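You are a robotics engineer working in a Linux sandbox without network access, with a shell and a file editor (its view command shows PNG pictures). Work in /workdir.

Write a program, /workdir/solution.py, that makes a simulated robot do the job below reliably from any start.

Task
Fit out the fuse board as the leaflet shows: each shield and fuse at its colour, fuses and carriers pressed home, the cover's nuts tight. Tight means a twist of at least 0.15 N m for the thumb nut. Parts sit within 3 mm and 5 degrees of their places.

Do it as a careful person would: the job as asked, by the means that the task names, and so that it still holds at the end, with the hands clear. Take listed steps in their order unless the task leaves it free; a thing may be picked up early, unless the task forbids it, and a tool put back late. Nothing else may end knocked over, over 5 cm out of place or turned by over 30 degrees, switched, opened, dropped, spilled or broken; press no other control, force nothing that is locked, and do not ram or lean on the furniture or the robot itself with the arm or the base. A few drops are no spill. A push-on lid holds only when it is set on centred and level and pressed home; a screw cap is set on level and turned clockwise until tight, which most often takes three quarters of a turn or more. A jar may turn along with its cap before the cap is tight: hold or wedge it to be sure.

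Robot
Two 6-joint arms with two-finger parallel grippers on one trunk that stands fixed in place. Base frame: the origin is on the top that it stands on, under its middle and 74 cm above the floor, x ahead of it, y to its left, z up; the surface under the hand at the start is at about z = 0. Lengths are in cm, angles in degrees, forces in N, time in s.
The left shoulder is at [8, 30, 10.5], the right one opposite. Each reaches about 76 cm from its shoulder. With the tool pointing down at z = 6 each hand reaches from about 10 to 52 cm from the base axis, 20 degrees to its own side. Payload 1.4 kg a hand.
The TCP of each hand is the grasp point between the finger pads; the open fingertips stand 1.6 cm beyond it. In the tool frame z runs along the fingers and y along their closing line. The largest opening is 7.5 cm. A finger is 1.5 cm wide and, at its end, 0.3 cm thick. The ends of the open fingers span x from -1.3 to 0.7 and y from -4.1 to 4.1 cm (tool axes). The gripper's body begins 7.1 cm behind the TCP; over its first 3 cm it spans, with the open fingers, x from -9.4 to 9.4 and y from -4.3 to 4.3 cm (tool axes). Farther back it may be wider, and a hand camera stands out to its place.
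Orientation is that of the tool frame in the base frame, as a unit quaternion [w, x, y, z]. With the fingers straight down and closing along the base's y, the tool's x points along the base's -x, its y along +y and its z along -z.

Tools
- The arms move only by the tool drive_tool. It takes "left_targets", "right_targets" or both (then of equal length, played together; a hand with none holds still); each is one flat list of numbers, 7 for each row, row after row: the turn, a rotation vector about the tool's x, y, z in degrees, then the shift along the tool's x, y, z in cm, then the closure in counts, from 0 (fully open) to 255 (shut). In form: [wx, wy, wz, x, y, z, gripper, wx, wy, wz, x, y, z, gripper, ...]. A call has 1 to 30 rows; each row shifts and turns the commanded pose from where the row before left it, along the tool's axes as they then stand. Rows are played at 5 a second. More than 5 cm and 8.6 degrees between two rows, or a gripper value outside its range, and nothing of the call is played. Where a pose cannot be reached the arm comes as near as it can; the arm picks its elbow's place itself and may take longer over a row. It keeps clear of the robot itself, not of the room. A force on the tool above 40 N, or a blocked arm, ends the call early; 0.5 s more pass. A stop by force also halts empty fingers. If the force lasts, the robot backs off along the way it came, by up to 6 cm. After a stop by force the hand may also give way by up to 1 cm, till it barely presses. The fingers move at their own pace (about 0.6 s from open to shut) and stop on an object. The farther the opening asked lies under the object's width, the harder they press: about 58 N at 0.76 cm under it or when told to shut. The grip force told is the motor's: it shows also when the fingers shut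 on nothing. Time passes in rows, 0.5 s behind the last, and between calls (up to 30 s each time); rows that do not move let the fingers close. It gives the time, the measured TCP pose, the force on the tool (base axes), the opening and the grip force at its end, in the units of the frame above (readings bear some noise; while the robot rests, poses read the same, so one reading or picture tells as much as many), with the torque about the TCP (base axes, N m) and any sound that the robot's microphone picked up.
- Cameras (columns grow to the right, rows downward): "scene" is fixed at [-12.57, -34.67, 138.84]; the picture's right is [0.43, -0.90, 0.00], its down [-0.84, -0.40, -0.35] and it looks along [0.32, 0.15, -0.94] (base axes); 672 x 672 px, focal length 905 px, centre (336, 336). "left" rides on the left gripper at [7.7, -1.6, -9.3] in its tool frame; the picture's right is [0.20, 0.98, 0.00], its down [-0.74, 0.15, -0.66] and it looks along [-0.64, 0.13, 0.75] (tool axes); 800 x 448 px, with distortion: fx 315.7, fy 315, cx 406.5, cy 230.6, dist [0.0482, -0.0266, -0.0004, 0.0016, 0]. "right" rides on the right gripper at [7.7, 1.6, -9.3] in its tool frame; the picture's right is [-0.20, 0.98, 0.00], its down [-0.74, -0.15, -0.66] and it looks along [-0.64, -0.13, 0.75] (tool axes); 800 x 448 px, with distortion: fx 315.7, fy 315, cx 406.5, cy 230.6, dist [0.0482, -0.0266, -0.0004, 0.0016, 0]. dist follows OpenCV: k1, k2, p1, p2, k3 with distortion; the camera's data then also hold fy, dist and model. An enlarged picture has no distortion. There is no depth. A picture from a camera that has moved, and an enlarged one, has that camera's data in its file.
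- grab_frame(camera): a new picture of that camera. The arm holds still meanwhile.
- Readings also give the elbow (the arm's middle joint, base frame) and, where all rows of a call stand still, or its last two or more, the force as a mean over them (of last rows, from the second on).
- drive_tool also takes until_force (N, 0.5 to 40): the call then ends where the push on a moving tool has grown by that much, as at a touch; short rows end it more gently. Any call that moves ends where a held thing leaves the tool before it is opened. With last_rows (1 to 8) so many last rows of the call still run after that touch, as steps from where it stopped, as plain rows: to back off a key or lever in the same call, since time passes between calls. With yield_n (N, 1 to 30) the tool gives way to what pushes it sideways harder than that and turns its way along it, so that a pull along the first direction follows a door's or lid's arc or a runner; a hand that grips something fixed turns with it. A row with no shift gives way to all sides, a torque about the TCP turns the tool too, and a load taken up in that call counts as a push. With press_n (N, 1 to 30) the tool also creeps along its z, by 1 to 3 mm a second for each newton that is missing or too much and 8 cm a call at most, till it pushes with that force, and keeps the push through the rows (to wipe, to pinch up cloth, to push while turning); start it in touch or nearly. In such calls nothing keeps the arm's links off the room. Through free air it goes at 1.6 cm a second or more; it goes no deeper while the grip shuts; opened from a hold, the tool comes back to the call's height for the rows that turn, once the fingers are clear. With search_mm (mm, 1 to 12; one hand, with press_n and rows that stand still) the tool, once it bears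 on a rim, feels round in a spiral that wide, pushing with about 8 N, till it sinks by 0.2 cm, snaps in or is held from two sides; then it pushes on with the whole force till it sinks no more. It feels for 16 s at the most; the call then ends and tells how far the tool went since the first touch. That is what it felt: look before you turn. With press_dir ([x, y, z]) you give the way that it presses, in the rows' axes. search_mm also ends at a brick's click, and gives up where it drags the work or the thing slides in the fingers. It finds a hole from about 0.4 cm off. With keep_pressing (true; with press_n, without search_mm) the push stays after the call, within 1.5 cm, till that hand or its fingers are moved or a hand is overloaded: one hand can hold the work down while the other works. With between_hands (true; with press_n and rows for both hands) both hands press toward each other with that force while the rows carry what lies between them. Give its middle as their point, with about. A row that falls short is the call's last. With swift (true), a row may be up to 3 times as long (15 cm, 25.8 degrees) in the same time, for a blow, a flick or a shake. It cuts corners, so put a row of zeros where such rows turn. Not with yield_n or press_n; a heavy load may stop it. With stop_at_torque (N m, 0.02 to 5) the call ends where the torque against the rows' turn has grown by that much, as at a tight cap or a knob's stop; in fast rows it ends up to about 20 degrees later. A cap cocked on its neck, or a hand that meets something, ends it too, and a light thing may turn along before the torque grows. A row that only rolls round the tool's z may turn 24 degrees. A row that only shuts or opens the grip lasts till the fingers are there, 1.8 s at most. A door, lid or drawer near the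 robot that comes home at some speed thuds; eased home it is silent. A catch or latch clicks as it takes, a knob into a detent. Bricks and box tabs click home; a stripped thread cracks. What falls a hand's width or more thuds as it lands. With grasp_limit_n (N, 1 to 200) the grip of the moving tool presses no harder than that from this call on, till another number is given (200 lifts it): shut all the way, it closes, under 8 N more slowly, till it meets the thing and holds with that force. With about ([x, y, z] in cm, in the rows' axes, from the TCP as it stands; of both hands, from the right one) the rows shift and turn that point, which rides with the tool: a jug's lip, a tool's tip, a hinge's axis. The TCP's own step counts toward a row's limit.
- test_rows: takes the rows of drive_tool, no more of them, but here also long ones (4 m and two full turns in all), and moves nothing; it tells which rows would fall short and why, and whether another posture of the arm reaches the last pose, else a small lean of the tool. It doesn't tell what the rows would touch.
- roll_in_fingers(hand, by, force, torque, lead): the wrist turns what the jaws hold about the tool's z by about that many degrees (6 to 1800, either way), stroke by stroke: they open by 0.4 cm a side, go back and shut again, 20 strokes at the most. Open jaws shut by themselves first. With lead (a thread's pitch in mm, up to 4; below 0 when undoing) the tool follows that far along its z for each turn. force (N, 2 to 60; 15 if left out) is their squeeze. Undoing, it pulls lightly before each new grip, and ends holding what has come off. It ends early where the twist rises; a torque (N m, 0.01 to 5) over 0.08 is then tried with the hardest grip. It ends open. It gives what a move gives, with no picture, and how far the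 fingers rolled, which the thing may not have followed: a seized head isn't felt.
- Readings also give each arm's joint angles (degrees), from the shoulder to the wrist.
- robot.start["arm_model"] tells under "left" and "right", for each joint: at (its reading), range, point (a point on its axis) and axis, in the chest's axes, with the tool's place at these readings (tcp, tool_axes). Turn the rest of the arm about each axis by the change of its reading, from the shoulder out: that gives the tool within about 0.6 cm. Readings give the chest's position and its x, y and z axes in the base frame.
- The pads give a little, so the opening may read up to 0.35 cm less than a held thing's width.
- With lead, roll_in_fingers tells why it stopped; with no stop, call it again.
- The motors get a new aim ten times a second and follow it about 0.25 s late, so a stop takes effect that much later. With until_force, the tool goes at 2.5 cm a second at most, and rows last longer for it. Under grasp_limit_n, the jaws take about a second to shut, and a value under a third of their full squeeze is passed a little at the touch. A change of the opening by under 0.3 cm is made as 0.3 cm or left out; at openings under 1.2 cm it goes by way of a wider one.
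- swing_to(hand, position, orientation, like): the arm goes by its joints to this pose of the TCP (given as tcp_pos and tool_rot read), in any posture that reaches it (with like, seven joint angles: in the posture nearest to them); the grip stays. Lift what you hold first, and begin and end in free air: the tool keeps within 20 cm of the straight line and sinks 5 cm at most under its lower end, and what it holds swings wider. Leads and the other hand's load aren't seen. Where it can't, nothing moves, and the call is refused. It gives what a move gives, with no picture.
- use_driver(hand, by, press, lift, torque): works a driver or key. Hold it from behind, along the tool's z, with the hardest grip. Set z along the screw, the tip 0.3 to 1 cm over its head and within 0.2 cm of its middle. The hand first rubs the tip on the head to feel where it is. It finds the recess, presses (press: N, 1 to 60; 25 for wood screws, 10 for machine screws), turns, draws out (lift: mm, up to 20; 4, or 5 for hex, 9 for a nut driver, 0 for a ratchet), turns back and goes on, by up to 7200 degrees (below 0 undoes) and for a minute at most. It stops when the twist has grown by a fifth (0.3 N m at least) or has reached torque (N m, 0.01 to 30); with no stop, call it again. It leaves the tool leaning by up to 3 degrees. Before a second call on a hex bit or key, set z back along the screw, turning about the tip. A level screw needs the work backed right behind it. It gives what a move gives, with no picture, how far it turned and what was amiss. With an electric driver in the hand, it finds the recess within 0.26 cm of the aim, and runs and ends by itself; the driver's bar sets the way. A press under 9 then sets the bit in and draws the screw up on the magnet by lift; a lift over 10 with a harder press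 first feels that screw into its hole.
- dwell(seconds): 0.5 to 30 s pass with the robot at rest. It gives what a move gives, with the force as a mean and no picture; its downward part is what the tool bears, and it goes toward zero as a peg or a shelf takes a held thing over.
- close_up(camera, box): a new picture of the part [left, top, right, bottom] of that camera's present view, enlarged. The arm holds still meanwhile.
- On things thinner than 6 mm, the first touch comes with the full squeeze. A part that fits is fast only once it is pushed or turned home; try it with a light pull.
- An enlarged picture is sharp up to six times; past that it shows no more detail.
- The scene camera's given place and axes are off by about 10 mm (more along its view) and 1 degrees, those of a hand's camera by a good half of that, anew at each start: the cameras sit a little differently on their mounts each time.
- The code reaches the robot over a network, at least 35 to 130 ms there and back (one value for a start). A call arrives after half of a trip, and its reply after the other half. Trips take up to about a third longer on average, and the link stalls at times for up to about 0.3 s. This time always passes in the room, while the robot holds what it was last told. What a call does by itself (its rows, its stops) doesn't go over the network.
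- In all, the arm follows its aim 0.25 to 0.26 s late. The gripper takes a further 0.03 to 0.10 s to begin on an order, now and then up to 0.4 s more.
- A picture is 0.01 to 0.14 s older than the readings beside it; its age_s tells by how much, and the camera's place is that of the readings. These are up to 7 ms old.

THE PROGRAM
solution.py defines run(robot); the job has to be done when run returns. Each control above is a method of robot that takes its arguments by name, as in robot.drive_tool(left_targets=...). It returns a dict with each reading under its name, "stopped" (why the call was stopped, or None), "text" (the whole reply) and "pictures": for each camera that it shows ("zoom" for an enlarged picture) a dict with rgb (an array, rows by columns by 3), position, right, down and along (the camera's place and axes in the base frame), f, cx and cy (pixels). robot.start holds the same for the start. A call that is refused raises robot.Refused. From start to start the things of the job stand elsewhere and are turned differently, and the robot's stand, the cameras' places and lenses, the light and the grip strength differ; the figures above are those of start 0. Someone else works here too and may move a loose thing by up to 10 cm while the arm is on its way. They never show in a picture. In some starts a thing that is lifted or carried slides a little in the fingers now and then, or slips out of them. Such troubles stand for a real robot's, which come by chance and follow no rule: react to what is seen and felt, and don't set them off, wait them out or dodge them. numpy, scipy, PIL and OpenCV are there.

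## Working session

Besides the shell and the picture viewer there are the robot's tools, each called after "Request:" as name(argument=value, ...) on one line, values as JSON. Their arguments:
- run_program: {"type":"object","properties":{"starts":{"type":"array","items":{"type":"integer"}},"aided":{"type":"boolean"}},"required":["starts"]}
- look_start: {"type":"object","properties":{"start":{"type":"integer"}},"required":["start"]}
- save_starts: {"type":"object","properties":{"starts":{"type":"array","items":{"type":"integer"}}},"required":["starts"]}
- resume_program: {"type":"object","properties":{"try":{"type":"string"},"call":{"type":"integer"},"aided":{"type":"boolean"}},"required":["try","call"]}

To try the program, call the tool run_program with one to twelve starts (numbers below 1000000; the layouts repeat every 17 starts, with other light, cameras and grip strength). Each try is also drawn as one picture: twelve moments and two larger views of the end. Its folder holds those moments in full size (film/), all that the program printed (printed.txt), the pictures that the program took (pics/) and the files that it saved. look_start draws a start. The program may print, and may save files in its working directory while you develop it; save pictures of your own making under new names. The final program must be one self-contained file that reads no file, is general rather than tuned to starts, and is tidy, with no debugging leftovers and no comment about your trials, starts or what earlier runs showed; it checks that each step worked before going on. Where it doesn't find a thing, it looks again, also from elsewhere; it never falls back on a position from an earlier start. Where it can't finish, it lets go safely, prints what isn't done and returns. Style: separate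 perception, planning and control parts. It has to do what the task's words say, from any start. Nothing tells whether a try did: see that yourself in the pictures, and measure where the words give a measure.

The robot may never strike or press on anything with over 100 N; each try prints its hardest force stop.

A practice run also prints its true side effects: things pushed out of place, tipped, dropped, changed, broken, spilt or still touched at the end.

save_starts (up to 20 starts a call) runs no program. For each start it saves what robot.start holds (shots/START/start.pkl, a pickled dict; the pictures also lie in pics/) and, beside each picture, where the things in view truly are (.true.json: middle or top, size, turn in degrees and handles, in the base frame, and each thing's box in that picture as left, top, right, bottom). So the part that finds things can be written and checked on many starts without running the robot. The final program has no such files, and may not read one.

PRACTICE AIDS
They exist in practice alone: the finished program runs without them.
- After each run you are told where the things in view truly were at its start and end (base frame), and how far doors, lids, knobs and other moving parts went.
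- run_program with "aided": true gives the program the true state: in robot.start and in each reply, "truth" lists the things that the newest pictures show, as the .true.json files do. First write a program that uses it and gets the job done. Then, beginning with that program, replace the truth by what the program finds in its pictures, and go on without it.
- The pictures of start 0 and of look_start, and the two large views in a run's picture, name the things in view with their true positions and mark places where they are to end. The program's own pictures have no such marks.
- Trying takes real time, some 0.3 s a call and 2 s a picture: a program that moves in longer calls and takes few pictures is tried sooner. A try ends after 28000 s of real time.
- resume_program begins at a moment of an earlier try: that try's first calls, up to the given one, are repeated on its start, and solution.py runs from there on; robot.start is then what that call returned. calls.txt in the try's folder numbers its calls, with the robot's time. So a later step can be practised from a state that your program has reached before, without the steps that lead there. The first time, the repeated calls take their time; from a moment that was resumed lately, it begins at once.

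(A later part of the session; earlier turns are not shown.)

```bash
cd /workdir; cat src/00_head.py src/10_geometry.py src/20_shape.py src/22_things.py
```

```text
"""Fits out the fuse board: shields, fuses, carriers, cover and thumb nuts, in the leaflet's order.

The file has five parts: geometry, models, perception, planning and control, followed by the job
that ties them together. Lengths are in cm, angles in degrees, forces in N and torques in N m.
"""
import itertools
import math
from collections import namedtuple
from functools import lru_cache

import cv2
import numpy as np
from scipy.spatial import ConvexHull
from scipy.spatial.transform import Rotation


# ======================================================================================
# Geometry
# ======================================================================================

X, Y, Z = np.eye(3)
DOWN = np.diag([-1.0, 1.0, -1.0])


def unit(v):
    v = np.asarray(v, float)
    return v / np.maximum(np.linalg.norm(v, axis=-1, keepdims=True), 1e-9)


def dot(a, b):
    return (a * b).sum(-1)


def norm(v):
    return float(np.linalg.norm(v))


def wrap(angle, period=360):
    return (angle + period / 2) % period - period / 2


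def bearing(v):
    return math.degrees(math.atan2(v[1], v[0]))


def turn(vector):
    """Rotation matrix of a rotation vector."""
    return cv2.Rodrigues(np.radians(np.asarray(vector, float)))[0]


def turn_of(rotation):
    """Rotation vector of a rotation matrix."""
    return np.degrees(Rotation.from_matrix(rotation).as_rotvec())


def squared_up(rotation):
    u, _, v = np.linalg.svd(rotation)
    return u @ v


def frame(place=(0, 0, 0), rotation=None):
    pose = np.eye(4)
    pose[:3, 3] = place
    if rotation is not None:
        pose[:3, :3] = rotation
    return pose


def upright(place, yaw):
    return frame(place, turn(Z * yaw))


def inverse(pose):
    return frame(-pose[:3, :3].T @ pose[:3, 3], pose[:3, :3].T)


def carry(pose, points):
    return np.asarray(points, float) @ pose[:3, :3].T + pose[:3, 3]


def shifted(pose, shift):
    return frame(pose[:3, 3] + shift, pose[:3, :3])


def raised(pose, height):
    return shifted(pose, Z * height)


def stepped(pose, step):
    """The pose after a shift and a turn (six numbers) along its own axes."""
    return pose @ frame(step[:3], turn(step[3:]))


def step_between(first, second):
    change = inverse(first) @ second
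    return np.r_[change[:3, 3], turn_of(change[:3, :3])]


def blend(first, second, share):
    return stepped(first, step_between(first, second) * share)


def tool_turn(yaw, pitch=0, roll=0):
    """Fingers down, turned by yaw, then leant about the closing line (pitch) and across it (roll)."""
    return turn(Z * yaw) @ DOWN @ turn(Y * pitch) @ turn(X * roll)


class Solid:
    """A convex body, given by its corners and by the planes of its faces."""

    def __init__(self, corners, planes=None):
        self.corners = np.asarray(corners, float)
        if planes is None:
            planes = np.unique(ConvexHull(self.corners).equations.round(6), axis=0)
        self.planes = planes
        self.middle = self.corners.mean(0)
        self.radius = np.linalg.norm(self.corners - self.middle, axis=1).max()

    @classmethod
    def box(cls, low, high):
        planes = np.c_[np.vstack([np.eye(3), -np.eye(3)]), np.r_[-np.array(high), low]]
        return cls(list(itertools.product(*zip(low, high))), planes)

    @classmethod
    def rod(cls, start, end, radius):
        rim = radius * circle(np.subtract(end, start), 12)
        return cls(np.vstack([rim + start, rim + end]))

    def at(self, pose):
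        normals = self.planes[:, :3] @ pose[:3, :3].T
        return Solid(carry(pose, self.corners), np.c_[normals, self.planes[:, 3] - normals @ pose[:3, 3]])

    def depths(self, points):
        """How far points lie outside the body; negative inside."""
        return (points @ self.planes[:, :3].T + self.planes[:, 3]).max(1)

    def hides(self, eye, points, grow=0.0):
        """Whether the body, grown a little, lies between the eye and each point."""
        room = grow - self.planes[:, 3] - self.planes[:, :3] @ eye
        rate = (points - eye) @ self.planes[:, :3].T
        rate[rate == 0] = 1e-12
        share = room / rate
        enter = np.where(rate < 0, share, 0).max(1)
        leave = np.where(rate > 0, share, 1).min(1)
        return enter < np.minimum(leave, 1)


def circle(axis, count):
    """Unit vectors spread evenly round an axis."""
    axis = unit(axis)
    first = unit(np.cross(axis, (0.6, 0.48, 0.64)))
    angles = np.arange(count)[:, None] * 2 * np.pi / count
    return first * np.cos(angles) + np.cross(axis, first) * np.sin(angles)


def hidden(solids, eye, points, grow=0.0):
    covered = np.zeros(len(points), bool)
    for solid in solids:
        covered |= solid.hides(eye, points, grow)
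    return covered


def clearance(points, solids, enough=3.0):
    """The least distance from points to bodies, as far as it is under enough."""
    least = enough
    for solid in solids:
        near = points[np.abs(points - solid.middle).max(1) < solid.radius + enough]
        if len(near):
            least = min(least, solid.depths(near).min())
    return least


# ======================================================================================
# Models: the shapes of the things and of the hand, and the arm's kinematics
# ======================================================================================

ANY = (0, 0, 0)
EDGE, PAINT, FLANK = 0, 1, 2
Outline = namedtuple("Outline", "index points outward")


class Shape:
    """A thing as a camera sees it: samples along its edges, and the bodies that it is made of.

    A sample knows the normals of the two faces that meet in it, how round the edge is there, and
    which way the colour changes from the outside to the inside (ANY where that isn't known).
    """

    def __init__(self):
        self.solids = []
        self.table = np.zeros((0, 18))

    def add(self, points, along, face, side, radius, style, step, weight=1.0):
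        parts = [(along, 3), (face, 3), (side, 3), (unit(step), 3), (radius, 1), (style, 1), (weight, 1)]
        columns = [np.broadcast_to(np.asarray(value, float), (len(points), width)) for value, width in parts]
        self.table = np.vstack([self.table, np.hstack([points] + columns)])
        self.points, self.along, self.face, self.side, self.step = np.split(self.table[:, :15], 5, axis=1)
        self.radius, self.style, self.weight = self.table[:, 15:].T

    def edge(self, start, end, face, side, count, step, radius=0.0, style=EDGE, weight=1.0):
        along = unit(np.subtract(end, start))
        points = np.linspace(start + along * 0.1, end - along * 0.1, count)
        self.add(points, along, face, side, radius, style, step, weight)

    def patch(self, low, high, z, counts, step, facing=1):
        """A level rectangle that is painted on a face or, facing inward (-1), cut out of it."""
        for y, side in ((low[1], -Y), (high[1], Y)):
            self.edge((low[0], y, z), (high[0], y, z), Z, side * facing, counts[0], step, style=PAINT)
        for x, side in ((low[0], -X), (high[0], X)):
            self.edge((x, low[1], z), (x, high[1], z), Z, side * facing, counts[1], step, style=PAINT)

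    def box(self, low, high, counts, step, radius=0.0, foot=True, solid=True, weight=1.0):
        low, high = np.array(low, float), np.array(high, float)
        if solid:
            self.solids.append(Solid.box(low + 0.25 * radius, high - 0.25 * radius))
        half, axes = (high - low) / 2 - radius, np.eye(3)
        for k, first, second in itertools.product(range(3), (-1, 1), (-1, 1)):
            face, side = axes[(k + 1) % 3] * first, axes[(k + 2) % 3] * second
            if counts[k] and (foot or (face + side)[2] >= 0):
                middle, reach = (low + high) / 2 + (face + side) * half, axes[k] * half
                self.edge(middle - reach, middle + reach, face, side, counts[k], step, radius, EDGE, weight)

    def rim(self, centre, axis, size, count, step, radius=0.0, style=EDGE, facing=1, weight=1.0):
        spokes = circle(axis, count)
        points = centre + spokes * (size - radius * facing) - axis * radius
        self.add(points, np.cross(axis, spokes), axis, spokes * facing, radius, style, step, weight)

    def band(self, centre, axis, size, count, step):
        """A line round a rod where its colour changes."""
        spokes = circle(axis, count)
        self.add(centre + spokes * size, np.cross(axis, spokes), spokes, axis, 0, PAINT, step)

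    def rod(self, start, end, size, count, step, weight=1.0):
        self.edge(start, end, ANY, ANY, count, step, size, FLANK, weight)
        self.edge(end, start, ANY, ANY, count, step, size, FLANK, weight)
        self.solids.append(Solid.rod(start, end, size))

    def outline(self, eye):
        """The samples that show as a contour from an eye, given in the shape's own frame."""
        sight = unit(eye - self.points)
        on_face, on_side = dot(sight, self.face), dot(sight, self.side)
        outward = unit(np.cross(self.along, sight))
        lean = np.where(self.style == PAINT, dot(outward, self.side), dot(outward, self.face + self.side))
        outward *= np.where((self.style != FLANK) & (lean < 0), -1, 1)[:, None]
        back = sight - self.along * dot(sight, self.along)[:, None]
        share = np.clip(self.radius / norm(eye) / np.maximum(np.linalg.norm(back, axis=1), 0.05), 0, 0.9)[:, None]
        points = self.points + self.radius[:, None] * (outward * np.sqrt(1 - share ** 2) + unit(back) * share)
        contour = (np.maximum(on_face, on_side) > 0.05) & (np.minimum(on_face, on_side) <= 0)
        index = np.flatnonzero(np.select([self.style == EDGE, self.style == PAINT], [contour, on_face > 0.1], True))
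        index = index[~hidden(self.solids, eye, points[index] + outward[index] * 0.03, -0.02)]
        return Outline(index, points[index], outward[index])

    def bodies(self, pose):
        return [solid.at(pose) for solid in self.solids]


COLOURS = ("white", "blue", "red", "green")
TINTS = {"white": (1, 1, 1), "blue": (-0.5, -0.3, 0.8), "red": (0.8, -0.45, -0.4), "green": (-0.6, 0.7, -0.3),
         "cream": (0.6, 0.55, -0.3), "brass": (0.5, 0.1, -0.85), "wood": (0.5, 0.0, -0.85), "dark": (-1, -1, -1)}

# The board's frame: the origin on the table under the middle of the slots, x from white to green.
SLOT_PITCH = 3.4
BOARD_TOP = 4.0
PEDESTAL_TOP = 5.7
STUD_X = 8.3
PILLAR_TOP = 8.43
STUD_TOP = 9.94

SHIELD_HALF = np.array([1.45, 2.65, 0.5])
CARRIER_HALF = np.array([1.355, 2.3, 1.6])
COVER_HALF = np.array([9.6, 3.4, 2.6])
NUT_HALF = np.array([1.05, 1.05, 0.7])
REST_HALF = np.array([7.5, 2.8, 1.15])
FUSE_SIZES = {"white": (0.3175, 1.15), "blue": (0.52, 1.3), "red": (0.635, 1.45), "green": (0.835, 1.75)}


def slot_x(slot):
    return (slot - 1.5) * SLOT_PITCH


def board_shape():
    shape = Shape()
    for slot, step in enumerate([(1, 1, 1), (-0.1, 0.35, 0.93), (1, 0, 0), (-0.2, 0.95, 0.2)]):
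        x = slot_x(slot)
        shape.patch((x - 1.3, -5.52), (x + 1.3, -4.71), BOARD_TOP + 0.02, (12, 4), step)
        shape.box((x - 1, -1.9, BOARD_TOP - 1), (x + 1, 1.9, PEDESTAL_TOP), (5, 8, 0), ANY, 0.2, False, weight=0.3)
    shape.box((-12.11, -7.5, 0), (16.93, 7.5, 0.94), (40, 24, 2), (0.3, -0.2, -0.9), 0.15)
    shape.box((-10.18, -5.76, 0.94), (14.96, 5.76, BOARD_TOP), (40, 20, 4), (-1, -0.9, -0.6), 0.46)
    shape.box((10.9, -3, BOARD_TOP), (13.9, 3, 4.91), (8, 16, 2), (1, 1, 0.8), 0.12)
    shape.box((11.8, -1.79, 4.91), (12.97, -0.44, 5.94), (4, 4, 2), (0, -1, -0.8), 0.15)
    for x in (-STUD_X, STUD_X):
        shape.rod((x, 0, BOARD_TOP), (x, 0, PILLAR_TOP), 0.56, 10, ANY)
        shape.rim((x, 0, PILLAR_TOP), Z, 0.56, 16, ANY, 0.05)
        shape.rod((x, 0, PILLAR_TOP), (x, 0, STUD_TOP - 0.1), 0.25, 6, ANY)
    return shape


def shield_shape(colour):
    shape, step = Shape(), TINTS[colour]
    (width, length, height), inner_width, inner_length, radius = SHIELD_HALF, 1.07, 1.97, 0.08
    shape.box(-SHIELD_HALF, SHIELD_HALF, (12, 20, 4), step, radius, solid=False)
    for sign in (-1, 1):
        xs, ys = sorted((sign * inner_width, sign * width)), sorted((sign * inner_length, sign * length))
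        shape.solids.append(Solid.box((xs[0], -length, -height), (xs[1], length, height)))
        shape.solids.append(Solid.box((-width, ys[0], -height), (width, ys[1], height)))
        x, y = sign * (inner_width + radius), sign * (inner_length + radius)
        for up in (-1, 1):
            z = up * (height - radius)
            shape.edge((x, -inner_length, z), (x, inner_length, z), Z * up, -X * sign, 14, step, radius)
            shape.edge((-inner_width, y, z), (inner_width, y, z), Z * up, -Y * sign, 8, step, radius)
    return shape


def fuse_shape(colour):
    shape, step = Shape(), TINTS[colour]
    radius, length = FUSE_SIZES[colour]
    body = length - 0.5
    shape.rod(-Y * body, Y * body, radius - 0.02, 14, step)
    for way in (-Y, Y):
        shape.rod(way * body, way * length, radius, 3, ANY, 0.5)
        shape.rim(way * length, way, radius, 24, ANY, 0.05, weight=0.5)
        shape.band(way * body, way, radius, 28, step)
    return shape


def carrier_shape():
    shape = Shape()
    shape.box(-CARRIER_HALF, CARRIER_HALF, (12, 20, 14), TINTS["cream"], 0.08)
    return shape


def cover_shape():
    shape, step, top = Shape(), (-0.3, -0.68, -0.68), 0.75
    length, width, height = COVER_HALF
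    shape.box((-length, -width, top - 0.1), (length, width, top), (40, 14, 0), step, solid=False)
    shape.patch((0.55 - length, 0.55 - width), (length - 0.55, width - 0.55), top, (36, 12), step, -1)
    shape.box((-2.4, -0.55, top), (2.4, 0.55, height), (14, 4, 4), step, 0.15)
    return shape


def nut_shape():
    shape, step = Shape(), TINTS["brass"]
    radius, _, height = NUT_HALF
    shape.rod(-Z * 0.2, Z * height, radius, 6, step)
    shape.rim(Z * height, Z, radius, 36, step, 0.05)
    shape.rim(-Z * 0.2, -Z, radius, 36, step, 0.05)
    return shape


def rest_shape():
    shape = Shape()
    length, width, height = REST_HALF
    shape.box(-REST_HALF, (length, width, 1.1 - height), (30, 12, 2), TINTS["wood"], 0.1)
    return shape


def leaflet_shape():
    """The leaflet stands like a tent; its printed face looks along -y."""
    shape = Shape()
    half, foot, top = 21.0, 9.65, np.array([0, 3.6, 26.5])
    low, rise = np.array([0, -foot, 0]), unit(top + Y * foot)
    facing = np.cross(X, rise)
    shape.edge(low - X * half, low + X * half, facing, -rise, 60, (1, 1, 0.7), style=PAINT)
    for side in (-X, X):
        shape.edge(low + side * half, low + side * half + rise * 16, facing, side, 20, (1, 1, 0.7), style=PAINT)
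    shape.solids.append(Solid([corner + side * half for corner in (low, top, Y * foot) for side in (-X, X)]))
    return shape


class Kind:
    """One sort of thing: its shape, its colour, and how high its middle is when it lies on the table."""

    def __init__(self, family, colour, shape, half, count=1):
        self.family, self.colour, self.shape, self.half, self.count = family, colour, shape, np.array(half), count
        self.name = "%s %s" % (colour, family) if family in ("shield", "fuse") else family
        self.height = 0.0 if family in ("board", "leaflet") else self.half[2]
        self.solids = shape.solids if family in ("board", "leaflet", "shield") else [Solid.box(-self.half, self.half)]


BOARD = Kind("board", "brown", board_shape(), (14.5, 7.5, 5))
LEAFLET = Kind("leaflet", "white", leaflet_shape(), (21, 9.65, 13))
REST = Kind("rest", "wood", rest_shape(), REST_HALF)
SHIELDS = [Kind("shield", colour, shield_shape(colour), SHIELD_HALF) for colour in COLOURS]
FUSES = [Kind("fuse", colour, fuse_shape(colour), np.array(FUSE_SIZES[colour])[[0, 1, 0]]) for colour in COLOURS]
CARRIER = Kind("carrier", "cream", carrier_shape(), CARRIER_HALF, 4)
COVER = Kind("cover", "dark", cover_shape(), COVER_HALF)
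NUT = Kind("nut", "brass", nut_shape(), NUT_HALF, 2)
LOOSE = [REST, COVER, CARRIER, *SHIELDS, NUT, *FUSES]


# A finger in the tool frame, from its tip back: z, x of its front edge, x of its back edge, thickness.
FINGER = np.array([(1.62, 0.71, -0.65, 0.3), (-1.19, 0.7, -2.85, 0.77), (-4.5, 0.76, -5.4, 2.13),
                   (-7.1, 0.76, -7.4, 2.13)])
FINGERTIP = FINGER[0, 0]
WIDEST = 7.5


@lru_cache(64)
def finger_shape(opening):
    shape, step = Shape(), TINTS["dark"]
    for sign in (-1, 1):
        def at(x, thickness, z):
            return np.array([x, sign * (opening / 2 + thickness), z])

        inward = -Y * sign
        shape.edge(at(0.71, 0, 1.4), at(0.65, 0, -1), inward, X, 12, step)
        shape.edge(at(0.45, 0, 1.6), at(-0.8, 0, 1.43), inward, Z, 8, step)
        shape.edge(at(-0.8, 0, 1.38), at(-5.03, 0.17, -4), inward, unit((-1, 0, 0.6)), 30, step)
        shape.edge(at(0.7, 0.32, 1.4), at(0.72, 0.77, -1.19), unit((0, sign, 0.2)), X, 16, step)
        shape.edge(at(0.72, 0.77, -1.19), at(0.76, 2.13, -4.5), unit((0, sign, 0.4)), X, 16, step)
    return shape


@lru_cache(64)
def hand_solids(opening):
    """The fingers and the gripper's body in the tool frame, for what they hide from a camera."""
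    solids = [Solid.box((-9.4, -4.3, -22), (1.0, 4.3, -7.1))]
    for sign, pair in itertools.product((-1, 1), zip(FINGER, FINGER[1:])):
        solids.append(Solid([(x, sign * (opening / 2 + out), z) for z, front, back, thickness in pair
                             for x in (front, back) for out in (0, thickness)]))
    return solids


@lru_cache(64)
def finger_points(opening):
    """Points on the fingers' surface, close together near the tips."""
    points = []
    for z in (FINGERTIP, 1.2, 0.7, 0.1, -0.5, -1.2, -2, -3, -4, -5, -6):
        front, back, thickness = (np.interp(-z, -FINGER[:, 0], FINGER[:, k]) for k in (1, 2, 3))
        points += [(x, sign * (opening / 2 + out), z) for x in np.linspace(back, front, 3 + int((front - back) / 0.9))
                   for out in (0, thickness) for sign in (-1, 1)]
    return np.array(points)


def grid(*ranges):
    return np.array(list(itertools.product(*ranges)), float)


def body_points(camera):
    """Points on the gripper's body and on the camera that rides at the given place."""
    body = grid(np.linspace(-9.4, 0.8, 7), np.linspace(-4.3, 4.3, 6), (-7.1, -10))
    wrist = grid((-8.4, -4.4, -0.4), (-4, 0, 4), (-14, -18, -22, -26))
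    lens = grid((-1.7, 0, 1.7), (-1.7, 0, 1.7), (-2, 0, 2)) + camera
    return np.vstack([body, wrist, lens, np.linspace((0, 0, -12), camera, 6)])
```

```bash
cd /workdir; cat src/24_kinematics.py src/30_vision.py src/32_calibration.py
```

```text
JOINTS = [0, 1, 3, 4, 5, 6]
STIFFNESS = np.radians([80, 80, 80, 10, 10, 10])    # N m for each degree that a joint trails its aim


class Kinematics:
    """The nominal chain of one arm, as robot.start tells it."""

    def __init__(self, start, side):
        model, chest = start["arm_model"][side], np.array(start["chest position"])
        self.home = np.array(model["at"])[JOINTS]
        self.limits = np.array(model["range"])[JOINTS]
        self.points = np.array(model["point"])[JOINTS] + chest
        self.axes = unit(np.array(model["axis"])[JOINTS])
        self.tool = frame(np.array(model["tcp"]) + chest, squared_up(np.array(model["tool_axes"]).T))
        self.foot = self.points[0] * (1, 1, 0)

    def chain(self, joints):
        """The tool's pose, and a point on and the direction of each joint's axis."""
        rotation, shift, points, axes = np.eye(3), np.zeros(3), [], []
        for point, axis, angle in zip(self.points, self.axes, joints - self.home):
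            points.append(rotation @ point + shift)
            axes.append(rotation @ axis)
            rotation = rotation @ turn(axis * angle)
            shift = points[-1] - rotation @ point
        return frame(shift, rotation) @ self.tool, np.array(points), np.array(axes)

    def pose(self, joints):
        return self.chain(joints)[0]

    def jacobian(self, joints, point=None):
        """The tool's pose, and how a point that rides on it shifts and turns with each joint."""
        pose, points, axes = self.chain(joints)
        lever = (pose[:3, 3] if point is None else point) - points
        return pose, np.vstack([np.radians(np.cross(axes, lever)).T, axes.T])

    def solve(self, pose, joints=None):
        """The joint angles for a pose, whatever their limits; None where the arm is too short."""
        if joints is None:
            azimuth = bearing(carry(pose, (-4.4, 0, -16.5)) - self.foot)
            roll = wrap(bearing(pose[:3, 1]) - 90 - azimuth)
            joints = np.array([azimuth * self.axes[0, 2], 25, 85, 70, 90, roll * self.axes[5, 2]])
        for _ in range(16):
            now, jacobian = self.jacobian(joints)
            turning = np.degrees(cv2.Rodrigues(pose[:3, :3] @ now[:3, :3].T)[0].ravel())
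            error = np.r_[pose[:3, 3] - now[:3, 3], turning]
            if np.abs(error).max() < 2e-3:
                return joints
            step = np.linalg.solve(jacobian.T @ jacobian + 1e-5 * np.eye(6), jacobian.T @ error)
            joints = joints + step * min(1, 30 / np.abs(step).max())
        return None

    def margin(self, joints):
        """Degrees to the nearest joint limit, counting a stretched elbow as one."""
        if joints is None:
            return -90.0
        return min((joints - self.limits[:, 0]).min(), (self.limits[:, 1] - joints).min(), joints[2] - 22)

    def loads(self, joints):
        """The arm's own weight as a torque on each joint, in rough units."""
        pose, points, axes = self.chain(joints)
        masses = [((points[1] + points[2]) / 2, 1.0, 1), ((points[2] + points[3]) / 2, 1.0, 2),
                  (points[4], 0.5, 3), ((points[5] + pose[:3, 3]) / 2, 0.7, 5)]
        loads = np.zeros(6)
        for place, mass, last in masses:
            loads[:last + 1] += mass * dot(np.cross(place - points, -Z), axes)[:last + 1] / 30
        return loads


    def stand(self):
        """The arm's foot plate and column."""
        return [Solid.box(self.foot - (3.8, 10.3, 0), self.foot + (3.8, 10.3, 0.4)),
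                Solid.rod(self.foot, self.foot + Z * 14, 4.6)]

    def links(self, joints):
        """Bodies round the upper arm, the forearm and the wrist."""
        points = self.chain(joints)[1]
        ends = [(points[1], points[2], 4.6), (points[2], points[3], 5.5), (points[3], points[5], 6.0)]
        return [Solid.rod(start - unit(end - start) * 3, end + unit(end - start) * 4, size) for start, end, size in ends]


POLE = [Solid.rod((0, 0, 0), (0, 0, 12), 6.0), Solid.rod((0, 0, 0), (0, 0, 60), 3.2)]

# ======================================================================================
# Perception
# ======================================================================================

Fit = namedtuple("Fit", "pose spread score")
Edges = namedtuple("Edges", "view points normals targets weights found")


def spread_of(*deviations):
    return np.diag(np.square(np.array(deviations, float)))


def camera_pose(picture):
    return frame(picture["position"], squared_up(np.column_stack([picture[k] for k in ("right", "down", "along")])))


class View:
    """A picture without distortion, with the place of its camera and the bodies that stand in its way."""

    def __init__(self, rgb, focal, centre, pose, blocks=()):
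        self.smooth = cv2.GaussianBlur(rgb.astype(np.float32), (0, 0), 0.8)
        self.log = np.log(self.smooth + 8)
        self.size = np.array(rgb.shape[1::-1])
        self.focal, self.centre = focal, np.array(centre) - 0.5
        self.pose, self.blocks = pose, list(blocks)

    @property
    def eye(self):
        return self.pose[:3, 3]

    def local(self, points):
        return (np.asarray(points, float) - self.eye) @ self.pose[:3, :3]

    def project(self, local):
        return local[..., :2] * (self.focal / np.maximum(local[..., 2:], 1e-3)) + self.centre.astype(local.dtype)

    def pixels(self, points):
        return self.project(self.local(points))

    def scale(self, point):
        """Pixels to a cm at a point."""
        return self.focal / max(self.local(point)[2], 2.0)

    def ground(self, pixel, height):
        """The point at a height that shows at a pixel; far away where the pixel looks above it."""
        ray = self.pose[:3, :3] @ np.r_[(pixel - self.centre) / self.focal, 1]
        return self.eye + ray * (height - self.eye[2]) / min(ray[2], -0.02)

    def shows(self, points, blocks=(), border=3):
        pixels = self.pixels(points)
        shown = ((pixels > border) & (pixels < self.size - 1 - border)).all(1) & (self.local(points)[:, 2] > 2)
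        shown[shown] = ~hidden(self.blocks + list(blocks), self.eye, points[shown], 0.03)
        return shown

    def sample(self, image, pixels):
        pixels = pixels.astype(np.float32)
        return cv2.remap(image, pixels[..., 0], pixels[..., 1], cv2.INTER_LINEAR, borderMode=cv2.BORDER_REPLICATE)

    def contour(self, shape, pose, blocks=()):
        """The samples of a shape that show in this picture, in the shape's frame."""
        outline = shape.outline(carry(inverse(pose), self.eye))
        shown = self.shows(carry(pose, outline.points), blocks)
        return Outline(*(column[shown] for column in outline))

    def rates(self, pose, points, normals):
        """Pixels that points of a thing move along normals with each shift and turn of the thing."""
        local = self.local(carry(pose, points))
        depth = local[:, 2:]
        rate = np.hstack([normals / depth, -dot(normals, local[:, :2])[:, None] / depth ** 2]) * self.focal
        rate = rate @ self.pose[:3, :3].T @ pose[:3, :3]
        return np.hstack([rate, np.radians(np.cross(points, rate))])


def find_edges(view, shape, pose, reach, blocks):
    """Looks across a shape's contour, reach pixels each way, for the edges of the picture."""
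    index, points, outward = view.contour(shape, pose, blocks)
    if len(index) == 0:
        return None
    pixels = view.pixels(carry(pose, points))
    tangents = unit(view.pixels(carry(pose, points + 0.01 * shape.along[index])) - pixels)
    normals = tangents[:, ::-1] * (1, -1)
    normals *= np.where(dot(normals, view.pixels(carry(pose, points + 0.01 * outward)) - pixels) < 0, -1, 1)[:, None]
    offsets = np.arange(-reach - 1, reach + 2)
    lines = pixels[:, None] + normals[:, None] * offsets[:, None]
    colours = sum(view.sample(view.smooth, lines + tangents[:, None] * side) for side in (-1.5, 0, 1.5)) / 3
    change, step, offsets = (colours[:, :-2] - colours[:, 2:]) / 2, shape.step[index], offsets[1:-1]
    strength = np.where(step.any(1)[:, None], dot(change, step[:, None]), np.linalg.norm(change, axis=2))
    middle = strength[:, 1:-1]
    peaks = np.where((middle > strength[:, :-2]) & (middle >= strength[:, 2:]), middle, 0)
    best = np.argmax(np.sqrt(np.maximum(peaks, 0)) * np.exp(-0.5 * (offsets[1:-1] / reach) ** 2), axis=1)
    rows = np.arange(len(index))
    before, peak, after = (strength[rows, best + k] for k in range(3))
    shift = offsets[best + 1] + np.clip(0.5 * (before - after) / np.minimum(before - 2 * peak + after, -1e-6), -1, 1)
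    found = peaks[rows, best] > 2.5
    return Edges(view, points, normals, pixels + normals * shift[:, None], shape.weight[index],
                 found * np.clip(peak / 8, 0, 1))


def misses(edges, pose):
    return dot(edges.targets - edges.view.pixels(carry(pose, edges.points)), edges.normals)


def fit(views, shape, guess, spread, reach, blocks=(), start=None):
    """Lays a shape onto the edges in some pictures.

    The guess may be off as the covariance spread says; edges are sought within reach cm of it. The
    score is the share of the contour that an edge bears out.
    """
    pose, prior = guess if start is None else start, np.linalg.inv(spread)
    scales = [view.scale(pose[:3, 3]) for view in views]
    reaches = [reach]
    while reaches[-1] * max(scales) > 4:
        reaches.append(reaches[-1] * 0.6)
    for reach in reaches + reaches[-1:]:
        spans = [max(3, round(reach * scale)) for scale in scales]
        seen = [(find_edges(view, shape, pose, span, blocks), span) for view, span in zip(views, spans)]
        seen = [(edges, span) for edges, span in seen if edges]
        if not seen:
            return Fit(guess, spread, 0.0)
        for lap in range(4):
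            matrix, pull = prior.copy(), -prior @ step_between(guess, pose)
            for edges, span in seen:
                miss, rates = misses(edges, pose), edges.view.rates(pose, edges.points, edges.normals)
                slack = max(0.8, span * 0.5 * 0.6 ** lap)
                weights = edges.weights * edges.found / (1 + (miss / slack) ** 2) ** 2 / slack ** 2
                matrix += rates.T @ (rates * weights[:, None])
                pull += rates.T @ (weights * miss)
            pose = stepped(pose, np.linalg.solve(matrix, pull))
    agreed = total = 0
    for edges, _ in seen:
        close = np.abs(misses(edges, pose)) < max(1.0, 0.03 * edges.view.scale(pose[:3, 3]))
        agreed += edges.weights @ (close & (edges.found > 0))
        total += edges.weights.sum()
    step = step_between(guess, pose)
    likely = step @ prior @ step < 60
    return Fit(pose, np.linalg.inv(matrix), likely * agreed / (total + 3))


def scan(view, shape, poses, radius, blocks=(), grain=0.15, normal=Z):
    """Slides a shape from each pose over the plane with the given normal, within radius cm.

    Gives (contrast, pose) for the place where the colours inside and outside its contour differ most
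    in the expected way, the best first.
    """
    results = []
    for pose in poses:
        index, points, outward = view.contour(shape, pose, blocks)
        known = shape.step[index].any(1)
        if known.sum() < 8:
            continue
        index, points, outward = index[known], carry(pose, points[known]), outward[known] @ pose[:3, :3].T
        place = pose[:3, 3]
        gap = max(grain, 1.5 / view.scale(place))
        span = np.arange(-math.ceil(radius / gap / 1.2), math.ceil(radius / gap / 1.2) + 1) * gap * 1.2
        shifts = grid(span, span) @ circle(normal, 4)[:2]
        slides = (shifts @ view.pose[:3, :3]).astype(np.float32)[:, None]
        inner, outer = (view.sample(view.log, view.project(view.local(points + outward * side).astype(np.float32) + slides))
                        for side in (-gap, gap))
        weights = shape.weight[index]
        contrast = np.tanh(dot(inner - outer, shape.step[index]) / 0.25) @ weights / (weights.sum() + 6)
        best = np.argmax(contrast)
        results.append((contrast[best], shifted(pose, shifts[best])))
    return sorted(results, key=lambda result: -result[0])


def locate(views, shape, poses, radius, spread, blocks=(), tries=2, grain=0.15, normal=Z):
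    """Scans the first picture from some poses and fits the shape at the best places."""
    fits = [fit(views, shape, pose, spread, 2 * grain, blocks)
            for contrast, pose in scan(views[0], shape, poses, radius, blocks, grain, normal)[:tries] if contrast > 0.2]
    return max(fits, key=lambda found: found.score, default=Fit(poses[0], spread, 0.0))


def camera_doubt(camera, pose, size):
    """The covariance of where a thing seems to be, seen by a camera whose mount is off by about size."""
    between = inverse(pose) @ camera
    rotation, place = between[:3, :3], between[:3, 3]
    effect = np.block([[rotation, np.radians(np.cross(place, rotation.T).T)], [np.zeros((3, 3)), rotation]])
    return effect @ spread_of(0.7, 0.7, 1.6, 0.8, 0.8, 0.8) @ effect.T * size ** 2


def find_mount(shots, nominal):
    """A hand camera's true pose in the tool frame, from (view, opening) pairs that show the fingers."""
    first, opening = shots[0]
    for view, _ in shots:
        view.pose, view.blocks = np.eye(4), []
    tool = inverse(nominal)
    spread = camera_doubt(np.eye(4), tool, 0.6)
    starts = [shifted(tool, Z * depth) for depth in np.arange(-2.4, 2.5, 0.4)]
    start = locate([first], finger_shape(opening), starts, 1.6, spread, tries=3, grain=0.1).pose
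    scores = []
    for view, opening in shots:
        tool, spread, score, _ = fit([view], finger_shape(opening), tool, spread, 0.12, start=start)
        start = tool
        scores.append(score)
    return inverse(tool), min(scores)


class Calibration:
    """How far the arms' true joint angles lie from their readings, and where the board stands.

    Each joint has an offset, gives way under the arm's weight and trails by its play when it moves.
    A Kalman filter learns these from things that are seen to lie flat and from the board.
    """

    SLOTS = {"left": slice(0, 18), "right": slice(18, 36)}

    def __init__(self):
        mean = [0, 0, 0, 0, 0, 0] + [0, 0.3, 0.5, 1.8, 0, 0] + [0.15, 0.05, 0.05, 0.05, 0.05, 0.05]
        deviation = [1, 1, 1.2, 2.5, 2, 2] + [0, 0.5, 0.7, 1.5, 1.2, 0] + [0.05] * 6
        self.state = np.array(mean * 2 + [0, 0, 0], float)
        self.spread = spread_of(*deviation * 2, 4, 4, 6)
        self.board_known = False

    @property
    def board(self):
        return upright((*self.state[36:38], 0), self.state[38])

    def set_board(self, pose):
        self.state[36:] = *pose[:2, 3], bearing(pose[:3, 0])
        self.board_known = True

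    @staticmethod
    def terms(kin, joints, heading):
        return np.hstack([np.eye(6), np.diag(kin.loads(joints)), -np.diag(heading)])

    def bend(self, side, kin, joints, heading):
        return self.terms(kin, joints, heading) @ self.state[self.SLOTS[side]]

    def learn(self, side, kin, joints, heading, seen, height=None):
        """Takes in a fit of the board or, with a height, of a thing that lies flat at that height."""
        place, rotation = seen.pose[:3, 3], seen.pose[:3, :3]
        rates = np.zeros((6, len(self.state)))
        jacobian = kin.jacobian(joints + self.bend(side, kin, joints, heading), place)[1]
        rates[:, self.SLOTS[side]] = jacobian @ self.terms(kin, joints, heading)
        if height is None:
            rates[[0, 1, 5], [36, 37, 38]] = -1
            error, rows = np.r_[place - self.board[:3, 3], turn_of(rotation @ self.board[:3, :3].T)], slice(6)
        else:
            up = rotation[:, 2] * np.sign(rotation[2, 2])
            error, rows = np.r_[0, 0, place[2] - height, np.degrees(np.cross(Z, up))], slice(2, 5)
        axes = np.kron(np.eye(2), rotation)
        noise = 4 * axes @ seen.spread @ axes.T + spread_of(0.06, 0.06, 0.08, 0.2, 0.2, 0.2)
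        rates, error, noise = rates[rows], error[rows], noise[rows, rows]
        drift = np.zeros(len(self.state))
        drift[self.SLOTS[side]][:6] = 0.03 ** 2
        spread = self.spread + np.diag(drift)
        surprise = np.linalg.inv(rates @ spread @ rates.T + noise)
        if error @ surprise @ error > 60:
            return False
        gain = spread @ rates.T @ surprise
        self.state = self.state - gain @ error
        self.spread = spread - gain @ rates @ spread
        return True
```

```bash
cd /workdir; cat src/34_detect.py src/36_world.py src/50_control.py
```

```text
CELL = 0.2
TABLE = ((0.0, 68.0), (-88.0, 88.0))


def ramp(value, low, high):
    return np.clip((value - low) / (high - low), 0, 1)


def stitch(whole, tiles):
    """One sharp view from a whole picture and from enlargements of its parts, given row by row."""
    count, size = len(tiles), whole["rgb"].shape[0]
    part, rows = size // count, []
    for j, row in enumerate(tiles):
        rows.append([])
        for i, tile in enumerate(row):
            small = cv2.resize(tile["rgb"], (part, part), interpolation=cv2.INTER_AREA) + 1.0
            ratio = (whole["rgb"][j * part:(j + 1) * part, i * part:(i + 1) * part] + 1.0) / small
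            rows[-1].append(tile["rgb"] * np.median(ratio, axis=(0, 1)).astype(np.float32))
    first = tiles[0][0]
    rgb = np.vstack([np.hstack(row) for row in rows])
    return View(rgb, first["f"], (first["cx"], first["cy"]), camera_pose(first))


class Plan:
    """A view laid flat onto a level plane, with how much each cell of it shows of each colour."""

    def __init__(self, view, height, around=None, radius=40):
        self.view, self.height = view, height
        limits = np.array(TABLE)
        if around is not None:
            limits = np.clip(np.array(around)[:2, None] + (-radius, radius), limits[:, :1] - 8, limits[:, 1:])
        self.xs, self.ys = (np.arange(low, high + CELL, CELL) for low, high in limits)
        points = np.stack(np.broadcast_arrays(self.xs[:, None], self.ys[None, :], height), axis=-1)
        local = view.local(points)
        pixels = view.project(local)
        self.shown = (local[..., 2] > 2) & ((pixels > 0) & (pixels < view.size - 1)).all(-1)
        log = view.sample(view.log, pixels)
        light, red, blue = log.mean(-1), log[..., 0] - log[..., 1], log[..., 2] - log[..., 1]
        grey = self.shown & (np.abs(red) < 0.22) & (np.abs(blue) < 0.25)
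        if grey.sum() > 100:
            grey &= light > np.percentile(light[grey], 75) - 0.5
            red, blue = red - np.median(red[grey]), blue - np.median(blue[grey])
            grey &= np.hypot(red, blue) < 0.08
        lighter = light - self.surroundings(light, grey)
        self.colours = {
            "white": ramp(lighter, 0.05, 0.2) * ramp(np.hypot(red, blue), 0.2, 0.12),
            "blue": ramp(blue - red, 0.35, 0.6),
            "red": ramp(red, 0.55, 0.8),
            "green": ramp(-red, 0.2, 0.4) * ramp(-blue, 0.0, 0.15),
            "cream": ramp(-blue, 0.07, 0.14) * ramp(-blue, 0.55, 0.45) * ramp(np.abs(red), 0.2, 0.13),
            "brass": ramp(-blue, 0.45, 0.65) * ramp(red, 0.55, 0.45) * ramp(red, 0.0, 0.1),
            "wood": ramp(-blue, 0.2, 0.35) * ramp(red, 0.1, 0.18) * ramp(red, 0.5, 0.4),
            "brown": ramp(red, 0.08, 0.2) * ramp(-lighter, 0.25, 0.5),
            "dark": ramp(-lighter, 0.2, 0.5) * ramp(red, 0.02, 0.1)}

    @staticmethod
    def surroundings(light, grey):
        """How light the bare table is round each cell."""
        weight = grey.astype(np.float32)
        mean = (light * weight).sum() / (weight.sum() + 1e-3)
        return (blur(light * weight, 3.0) + 0.02 * mean) / (blur(weight, 3.0) + 0.02)

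    def spots(self, colour, size, least, most):
        """Places where a patch of the colour, about size cm across, stands out; the clearest first."""
        share = (self.colours[colour] * self.shown).astype(np.float32)
        response = blur(share, 0.35 * size) - blur(share, 0.9 * size)
        window = np.ones((2 * round(0.3 * size / CELL) + 1,) * 2, np.uint8)
        rows, columns = np.nonzero((response == cv2.dilate(response, window)) & (response > least))
        order = np.argsort(-response[rows, columns])[:most]
        return np.c_[self.xs[rows[order]], self.ys[columns[order]], np.full(len(order), self.height)]


def blur(image, size):
    """A plan blurred over size cm."""
    shrink = max(1, int(size / CELL / 3))
    small = cv2.resize(image, None, fx=1 / shrink, fy=1 / shrink, interpolation=cv2.INTER_AREA)
    small = cv2.GaussianBlur(small, (0, 0), size / CELL / shrink)
    return cv2.resize(small, image.shape[::-1], interpolation=cv2.INTER_CUBIC)


# How to seek each family: size of its patch of colour, least response, yaws to try, radius and grain of the scan,
# and the score that is enough.
Search = namedtuple("Search", "size least yaws radius grain enough")
SEARCHES = {
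    "board": Search(16, 0.08, range(-135, -44, 5), 6.0, 0.35, 0.33),
    "rest": Search(8, 0.08, range(0, 180, 8), 4.0, 0.3, 0.55),
    "cover": Search(12, 0.025, range(0, 180, 5), 5.0, 0.25, 0.55),
    "carrier": Search(4, 0.1, range(0, 180, 12), 1.5, 0.18, 0.65),
    "shield": Search(4.5, 0.05, range(0, 180, 12), 1.5, 0.15, 0.62),
    "nut": Search(2.2, 0.1, [0], 0.8, 0.12, 0.4),
    "fuse": Search(1.6, 0.04, range(0, 180, 15), 0.5, 0.1, 0.58)}
ROUGHLY_FLAT = spread_of(1, 1, 1, 3, 3, 10)
ANY_SLOPE = spread_of(1, 1, 1.2, 15, 1, 15)


def lying_poses(kind, spot):
    return [upright((*spot[:2], kind.height), yaw) for yaw in SEARCHES[kind.family].yaws]


def leaning_poses(spot):
    return [frame(spot, turn(Z * yaw) @ turn(X * tilt)) for tilt in (30, 60) for yaw in range(0, 360, 24)]


def identify(view, kind, spot, blocks):
    """The best fit of a kind of thing near a spot."""
    search = SEARCHES[kind.family]
    if kind is not BOARD:
        spot = view.ground(view.pixels(spot), kind.height)
    spread = ANY_SLOPE if kind.family == "fuse" else ROUGHLY_FLAT
    found = locate([view], kind.shape, lying_poses(kind, spot), search.radius, spread, blocks, 2, search.grain)
    if kind.family == "fuse" and kind.colour != "white" and found.score < 0.7:
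        other = locate([view], kind.shape, leaning_poses(spot), search.radius, spread, blocks, 3, search.grain)
        found = max(found, other, key=lambda each: each.score)
    return found


def detect(plan, kind, blocks, taken=()):
    """Fits of a kind of thing wherever its colour shows in a plan, the best first.

    Blocks are bodies that hide it; taken are bodies whose colour is already accounted for.
    """
    search, view, fits = SEARCHES[kind.family], plan.view, []
    spots = plan.spots(kind.colour, search.size, search.least, 200)
    for spot in spots[view.shows(spots, list(blocks) + list(taken))][:kind.count + 7]:
        if all(norm(spot[:2] - found.pose[:2, 3]) > kind.half[:2].min() for found in fits):
            found = identify(view, kind, spot, blocks)
            if found.score > search.enough:
                fits.append(found)
    fits.sort(key=lambda found: -found.score)
    return [found for k, found in enumerate(fits)
            if all(norm(found.pose[:2, 3] - other.pose[:2, 3]) > kind.half[:2].min() for other in fits[:k])]


def find_leaflet(view, board):
    """The leaflet stands somewhere behind the board and faces the robot."""
    poses = [upright((58, board[1, 3] + aside, 0), yaw) for yaw in range(-120, -59, 4) for aside in (-20, 0, 20)]
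    return locate([view], LEAFLET.shape, poses, 13, spread_of(2, 2, 0.3, 1, 1, 4), BOARD.shape.bodies(board), 4, 0.6)


def straightened(kind, pose):
    """A pose with the turn that the thing's symmetry leaves free chosen so that its z points up."""
    place, rotation = pose[:3, 3], pose[:3, :3]
    if kind.family == "fuse":
        across = unit(np.cross(rotation[:, 1], Z))
        return frame(place, np.column_stack([across, rotation[:, 1], np.cross(across, rotation[:, 1])]))
    if kind.family == "shield" and rotation[2, 2] < 0:
        return stepped(pose, (0, 0, 0, 0, 180, 0))
    return pose


def slope(pose):
    return math.degrees(math.acos(np.clip(pose[2, 2], -1, 1)))


def lies_flat(kind, pose):
    return slope(pose) < 7 and abs(pose[2, 3] - kind.height) < 0.6


class Thing:
    """A loose thing. Its score tells how well its place is borne out; at 0 it has to be found again."""

    def __init__(self, kind, found):
        self.kind, self.home, self.held = kind, None, False
        self.take(found)

    def take(self, found):
        self.pose, self.score = straightened(self.kind, found.pose), found.score

    @property
    def place(self):
        return self.pose[:3, 3]

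    def bodies(self):
        return [solid.at(self.pose) for solid in self.kind.solids]


class World:
    """What is known about the board, the leaflet and the loose things."""

    def __init__(self, calibration):
        self.calibration, self.leaflet, self.things = calibration, None, []

    @property
    def board(self):
        return self.calibration.board

    def loose(self, kind=None):
        return [thing for thing in self.things if thing.home is None and not thing.held and kind in (None, thing.kind)]

    def fitted(self):
        return [thing for thing in self.things if thing.home is not None]

    def missing(self, kind):
        return kind.count - sum(thing.kind is kind and thing.score > 0 for thing in self.things)

    def fitted_bodies(self, board=None):
        board = self.board if board is None else board
        return [solid.at(board @ thing.home) for thing in self.fitted() for solid in thing.kind.solids]

    def fixtures(self):
        """The bodies that stay where they are."""
        bodies = BOARD.shape.bodies(self.board) + self.fitted_bodies()
        return bodies + (LEAFLET.shape.bodies(self.leaflet) if self.leaflet is not None else [])

    def observe(self, view, around=None, kinds=LOOSE):
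        """Finds the loose things in a view and brings their places up to date."""
        plan, blocks, taken = Plan(view, 0.9, around), self.fixtures(), {}
        for kind in kinds:
            if self.loose(kind) or self.missing(kind):
                same = taken.setdefault(kind.colour, [])
                fits = detect(plan, kind, blocks, same + taken.get("cream", []) * (kind.colour == "white"))
                self.merge(kind, fits, view, blocks)
                same += [Solid.box(-kind.half - 0.2, kind.half + 0.2).at(found.pose) for found in fits]

    def merge(self, kind, fits, view, blocks):
        known, fits = self.loose(kind), list(fits)
        while known and fits:
            thing, index = min(itertools.product(known, range(len(fits))),
                               key=lambda pair: norm(pair[0].place - fits[pair[1]].pose[:3, 3]))
            if norm(thing.place - fits[index].pose[:3, 3]) > 4.5:
                break
            thing.take(fits.pop(index))
            known.remove(thing)
        for thing in known:
            corners = thing.place + grid(*[(-reach, reach) for reach in kind.half[:2] + 1.5], [0])
            if view.scale(thing.place) > 11 and view.shows(corners, blocks, 12).all():
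                thing.score = min(thing.score, 0.2)
        for found in fits:
            weakest = min(known, key=lambda thing: thing.score, default=None)
            if sum(thing.kind is kind for thing in self.things) < kind.count:
                self.things.append(Thing(kind, found))
            elif weakest is not None and weakest.score < found.score - 0.15:
                weakest.take(found)
                known.remove(weakest)


# ======================================================================================
# Control
# ======================================================================================

class Setback(Exception):
    """A step didn't work out."""


class Arm:
    """Moves one arm in true coordinates, making up for its joints' errors, friction and softness."""

    def __init__(self, robot, side, calibration):
        self.robot, self.side, self.calibration = robot, side, calibration
        self.kin = Kinematics(robot.start, side)
        self.lag = {way: np.array([0.2, 0.45, 0.5, 0.45, 0.25, 0.35]) for way in (-1, 1)}
        self.heading = np.zeros(6)
        self.closure, self.held = 0, []
        self.read(robot.start)
        self.nominal_mount = inverse(self.kin.pose(self.joints)) @ camera_pose(robot.start["pictures"][side])
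        self.mount = self.nominal_mount
        self.aim, self.push, self.in_step = self.joints, np.zeros(6), False

    def read(self, reply):
        """Takes the joint angles from a reply, sharpened by the pose that it tells."""
        joints = np.array(reply[self.side + "_joint angles"])[JOINTS]
        pose, jacobian = self.kin.jacobian(joints)
        told = Rotation.from_quat(np.roll(reply[self.side + "_tool_rot"], -1)).as_matrix()
        error = np.r_[reply[self.side + "_tcp_pos"] - pose[:3, 3], turn_of(told @ pose[:3, :3].T)]
        weighted = jacobian.T / np.repeat([0.008, 0.04], 3) ** 2
        self.joints = joints + np.linalg.solve(weighted @ jacobian + np.eye(6) / 0.03 ** 2, weighted @ error)
        self.opening = reply[self.side + "_grip_width"]
        self.force = np.array(reply.get(self.side + "_mean force", reply[self.side + "_ft_force"]))

    def bend(self, joints, heading):
        return self.calibration.bend(self.side, self.kin, joints, heading)

    @property
    def posture(self):
        return self.joints + self.bend(self.joints, self.heading)

    @property
    def tool(self):
        return self.kin.pose(self.posture)

    def rows(self, start, aims, closure, pace):
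        """drive_tool's rows through some joint aims, at most pace cm apart."""
        rows, pose = [], self.kin.pose(start)
        for aim in aims:
            step = step_between(pose, self.kin.pose(aim))
            sweep = np.abs(aim - start).max()
            count = max(1, math.ceil(max(norm(step[:3]) / pace, norm(step[3:]) / 7, sweep / 7) - 1e-6))
            for share in np.arange(1, count + 1) / count:
                following = self.kin.pose(start + (aim - start) * share)
                step = step_between(pose, following)
                rows.append([*step[3:].tolist(), *step[:3].tolist(), closure])
                pose = following
            start = aim
        return rows

    def drive(self, aims, pace=3.5, rest=1, **options):
        """Plays joint aims and then rests for some rows."""
        rows = self.rows(self.aim + self.push, aims, self.closure, pace) + [[0] * 6 + [self.closure]] * rest
        for first in range(0, len(rows), 30):
            targets = [value for row in rows[first:first + 30] for value in row]
            reply = self.robot.drive_tool(**{self.side + "_targets": targets}, **options)
            self.read(reply)
            if reply["stopped"] or "out of reach" in reply["text"]:
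                self.aim, self.push, self.in_step = self.joints, np.zeros(6), False
                raise Setback("the %s arm stopped: %s" % (self.side, reply["stopped"] or "out of reach"))

    def get_in_step(self):
        """Gives the arm an absolute aim where it stands, so that its aim is known again."""
        pose = self.kin.pose(self.joints)
        orientation = np.roll(Rotation.from_matrix(pose[:3, :3]).as_quat(), 1)
        try:
            reply = self.robot.swing_to(hand=self.side, position=pose[:3, 3].tolist(), orientation=orientation.tolist(),
                                        like=np.insert(self.joints, 2, 0).tolist())
        except self.robot.Refused:
            return
        self.aim, self.push, self.in_step = self.joints, np.zeros(6), not reply["stopped"]
        self.read(reply)

    def follow(self, path, pace=3.5, rest=1, **options):
        """Goes through true postures. Each joint that has to move is led by as much as it trails."""
        aims, aim, last, heading = [], self.aim, self.posture, self.heading
        for posture in path:
            moving = np.abs(posture - last) > 0.035
            heading = np.where(moving, np.sign(posture - last), heading)
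            lead = np.where(heading > 0, self.lag[1], -self.lag[-1])
            aim = np.where(moving, posture - self.bend(posture, heading) + lead, aim)
            aim = np.clip(aim, self.kin.limits[:, 0] + 0.3, self.kin.limits[:, 1] - 0.3)
            last = np.where(moving, posture, last)
            aims.append(aim)
        self.heading = heading
        self.drive(aims, pace, rest, **options)
        self.aim, self.push = aim, np.zeros(6)

    def line(self, pose, spacing):
        start, posture, path = self.tool, self.posture, []
        step = step_between(start, pose)
        count = max(1, math.ceil(max(norm(step[:3]) / spacing, norm(step[3:]) / 6)))
        for share in np.arange(1, count + 1) / count:
            posture = self.kin.solve(stepped(start, step * share), posture)
            if posture is None:
                raise Setback("the %s arm can't reach along a line" % self.side)
            path.append(posture)
        return path

    def glide(self, pose, pace=1.0, rest=1):
        """Goes straight to a pose, pace cm in a row."""
        self.follow(self.line(pose, pace), max(3 * pace, 1.5), rest)

    def learn_lag(self, before):
        """Notes how far the joints that were last led in free air came to rest behind their aims."""
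        for joint in np.flatnonzero(np.abs(self.aim - before) > 1e-6):
            way = int(self.heading[joint])
            trail = np.clip(way * (self.aim[joint] - self.joints[joint]), 0, 1.3)
            self.lag[way][joint] += 0.7 * (trail - self.lag[way][joint])

    def settle(self, pose, tolerance=0.03, tries=5):
        """Creeps onto a nearby pose in free air."""
        for _ in range(tries):
            miss = step_between(self.tool, pose)
            if norm(miss[:3]) < tolerance and norm(miss[3:]) < 15 * tolerance:
                return
            before = self.aim
            self.glide(pose)
            self.learn_lag(before)

    def press(self, force, steps=3, rest=2):
        """Leans on what the tool touches with a force (base axes), by bending the joints' springs."""
        jacobian = self.kin.jacobian(self.joints)[1][:3]
        push = np.degrees(jacobian.T @ force / 100) / STIFFNESS
        self.drive([self.aim + self.push + (push - self.push) * (k + 1) / steps for k in range(steps)], 3.5, rest)
        self.push = push

    def open_to(self, width):
        self.closure = float(np.clip(255 * (1 - width / WIDEST), 0, 255))
        self.drive([], rest=2)

    def shut(self, squeeze):
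        self.closure = 255
        self.drive([], rest=3, grasp_limit_n=squeeze)

    def blocks(self):
        tool = self.tool
        return [solid.at(tool) for solid in hand_solids(round(self.opening, 2)) + self.held]

    def look(self, zoom=1.0, at=None):
        """A view from the hand's camera, enlarged round a point."""
        lens = self.robot.start["pictures"][self.side]
        size, centre = np.array(lens["rgb"].shape[1::-1]), np.array([lens["cx"], lens["cy"]])
        if at is not None:
            ray = carry(inverse(self.tool @ self.mount), at)
            centre = centre + lens["f"] * ray[:2] / max(ray[2], 1)
        half = size / 2 / zoom
        centre = np.clip(centre, half, size - half)
        picture = self.robot.close_up(camera=self.side, box=np.r_[centre - half, centre + half].tolist())["pictures"]["zoom"]
        view = View(picture["rgb"], picture["f"], (picture["cx"], picture["cy"]), camera_pose(picture))
        view.told = view.pose
        self.update(view)
        return view

    def update(self, *views):
        """Puts views that were taken at the present posture where the calibration now has them."""
        for view in views:
            view.pose, view.blocks = self.tool @ self.mount, self.blocks()

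    def learn(self, views, seen, height=None):
        learnt = self.calibration.learn(self.side, self.kin, self.joints, self.heading, seen, height)
        self.update(*views)
        return learnt
```

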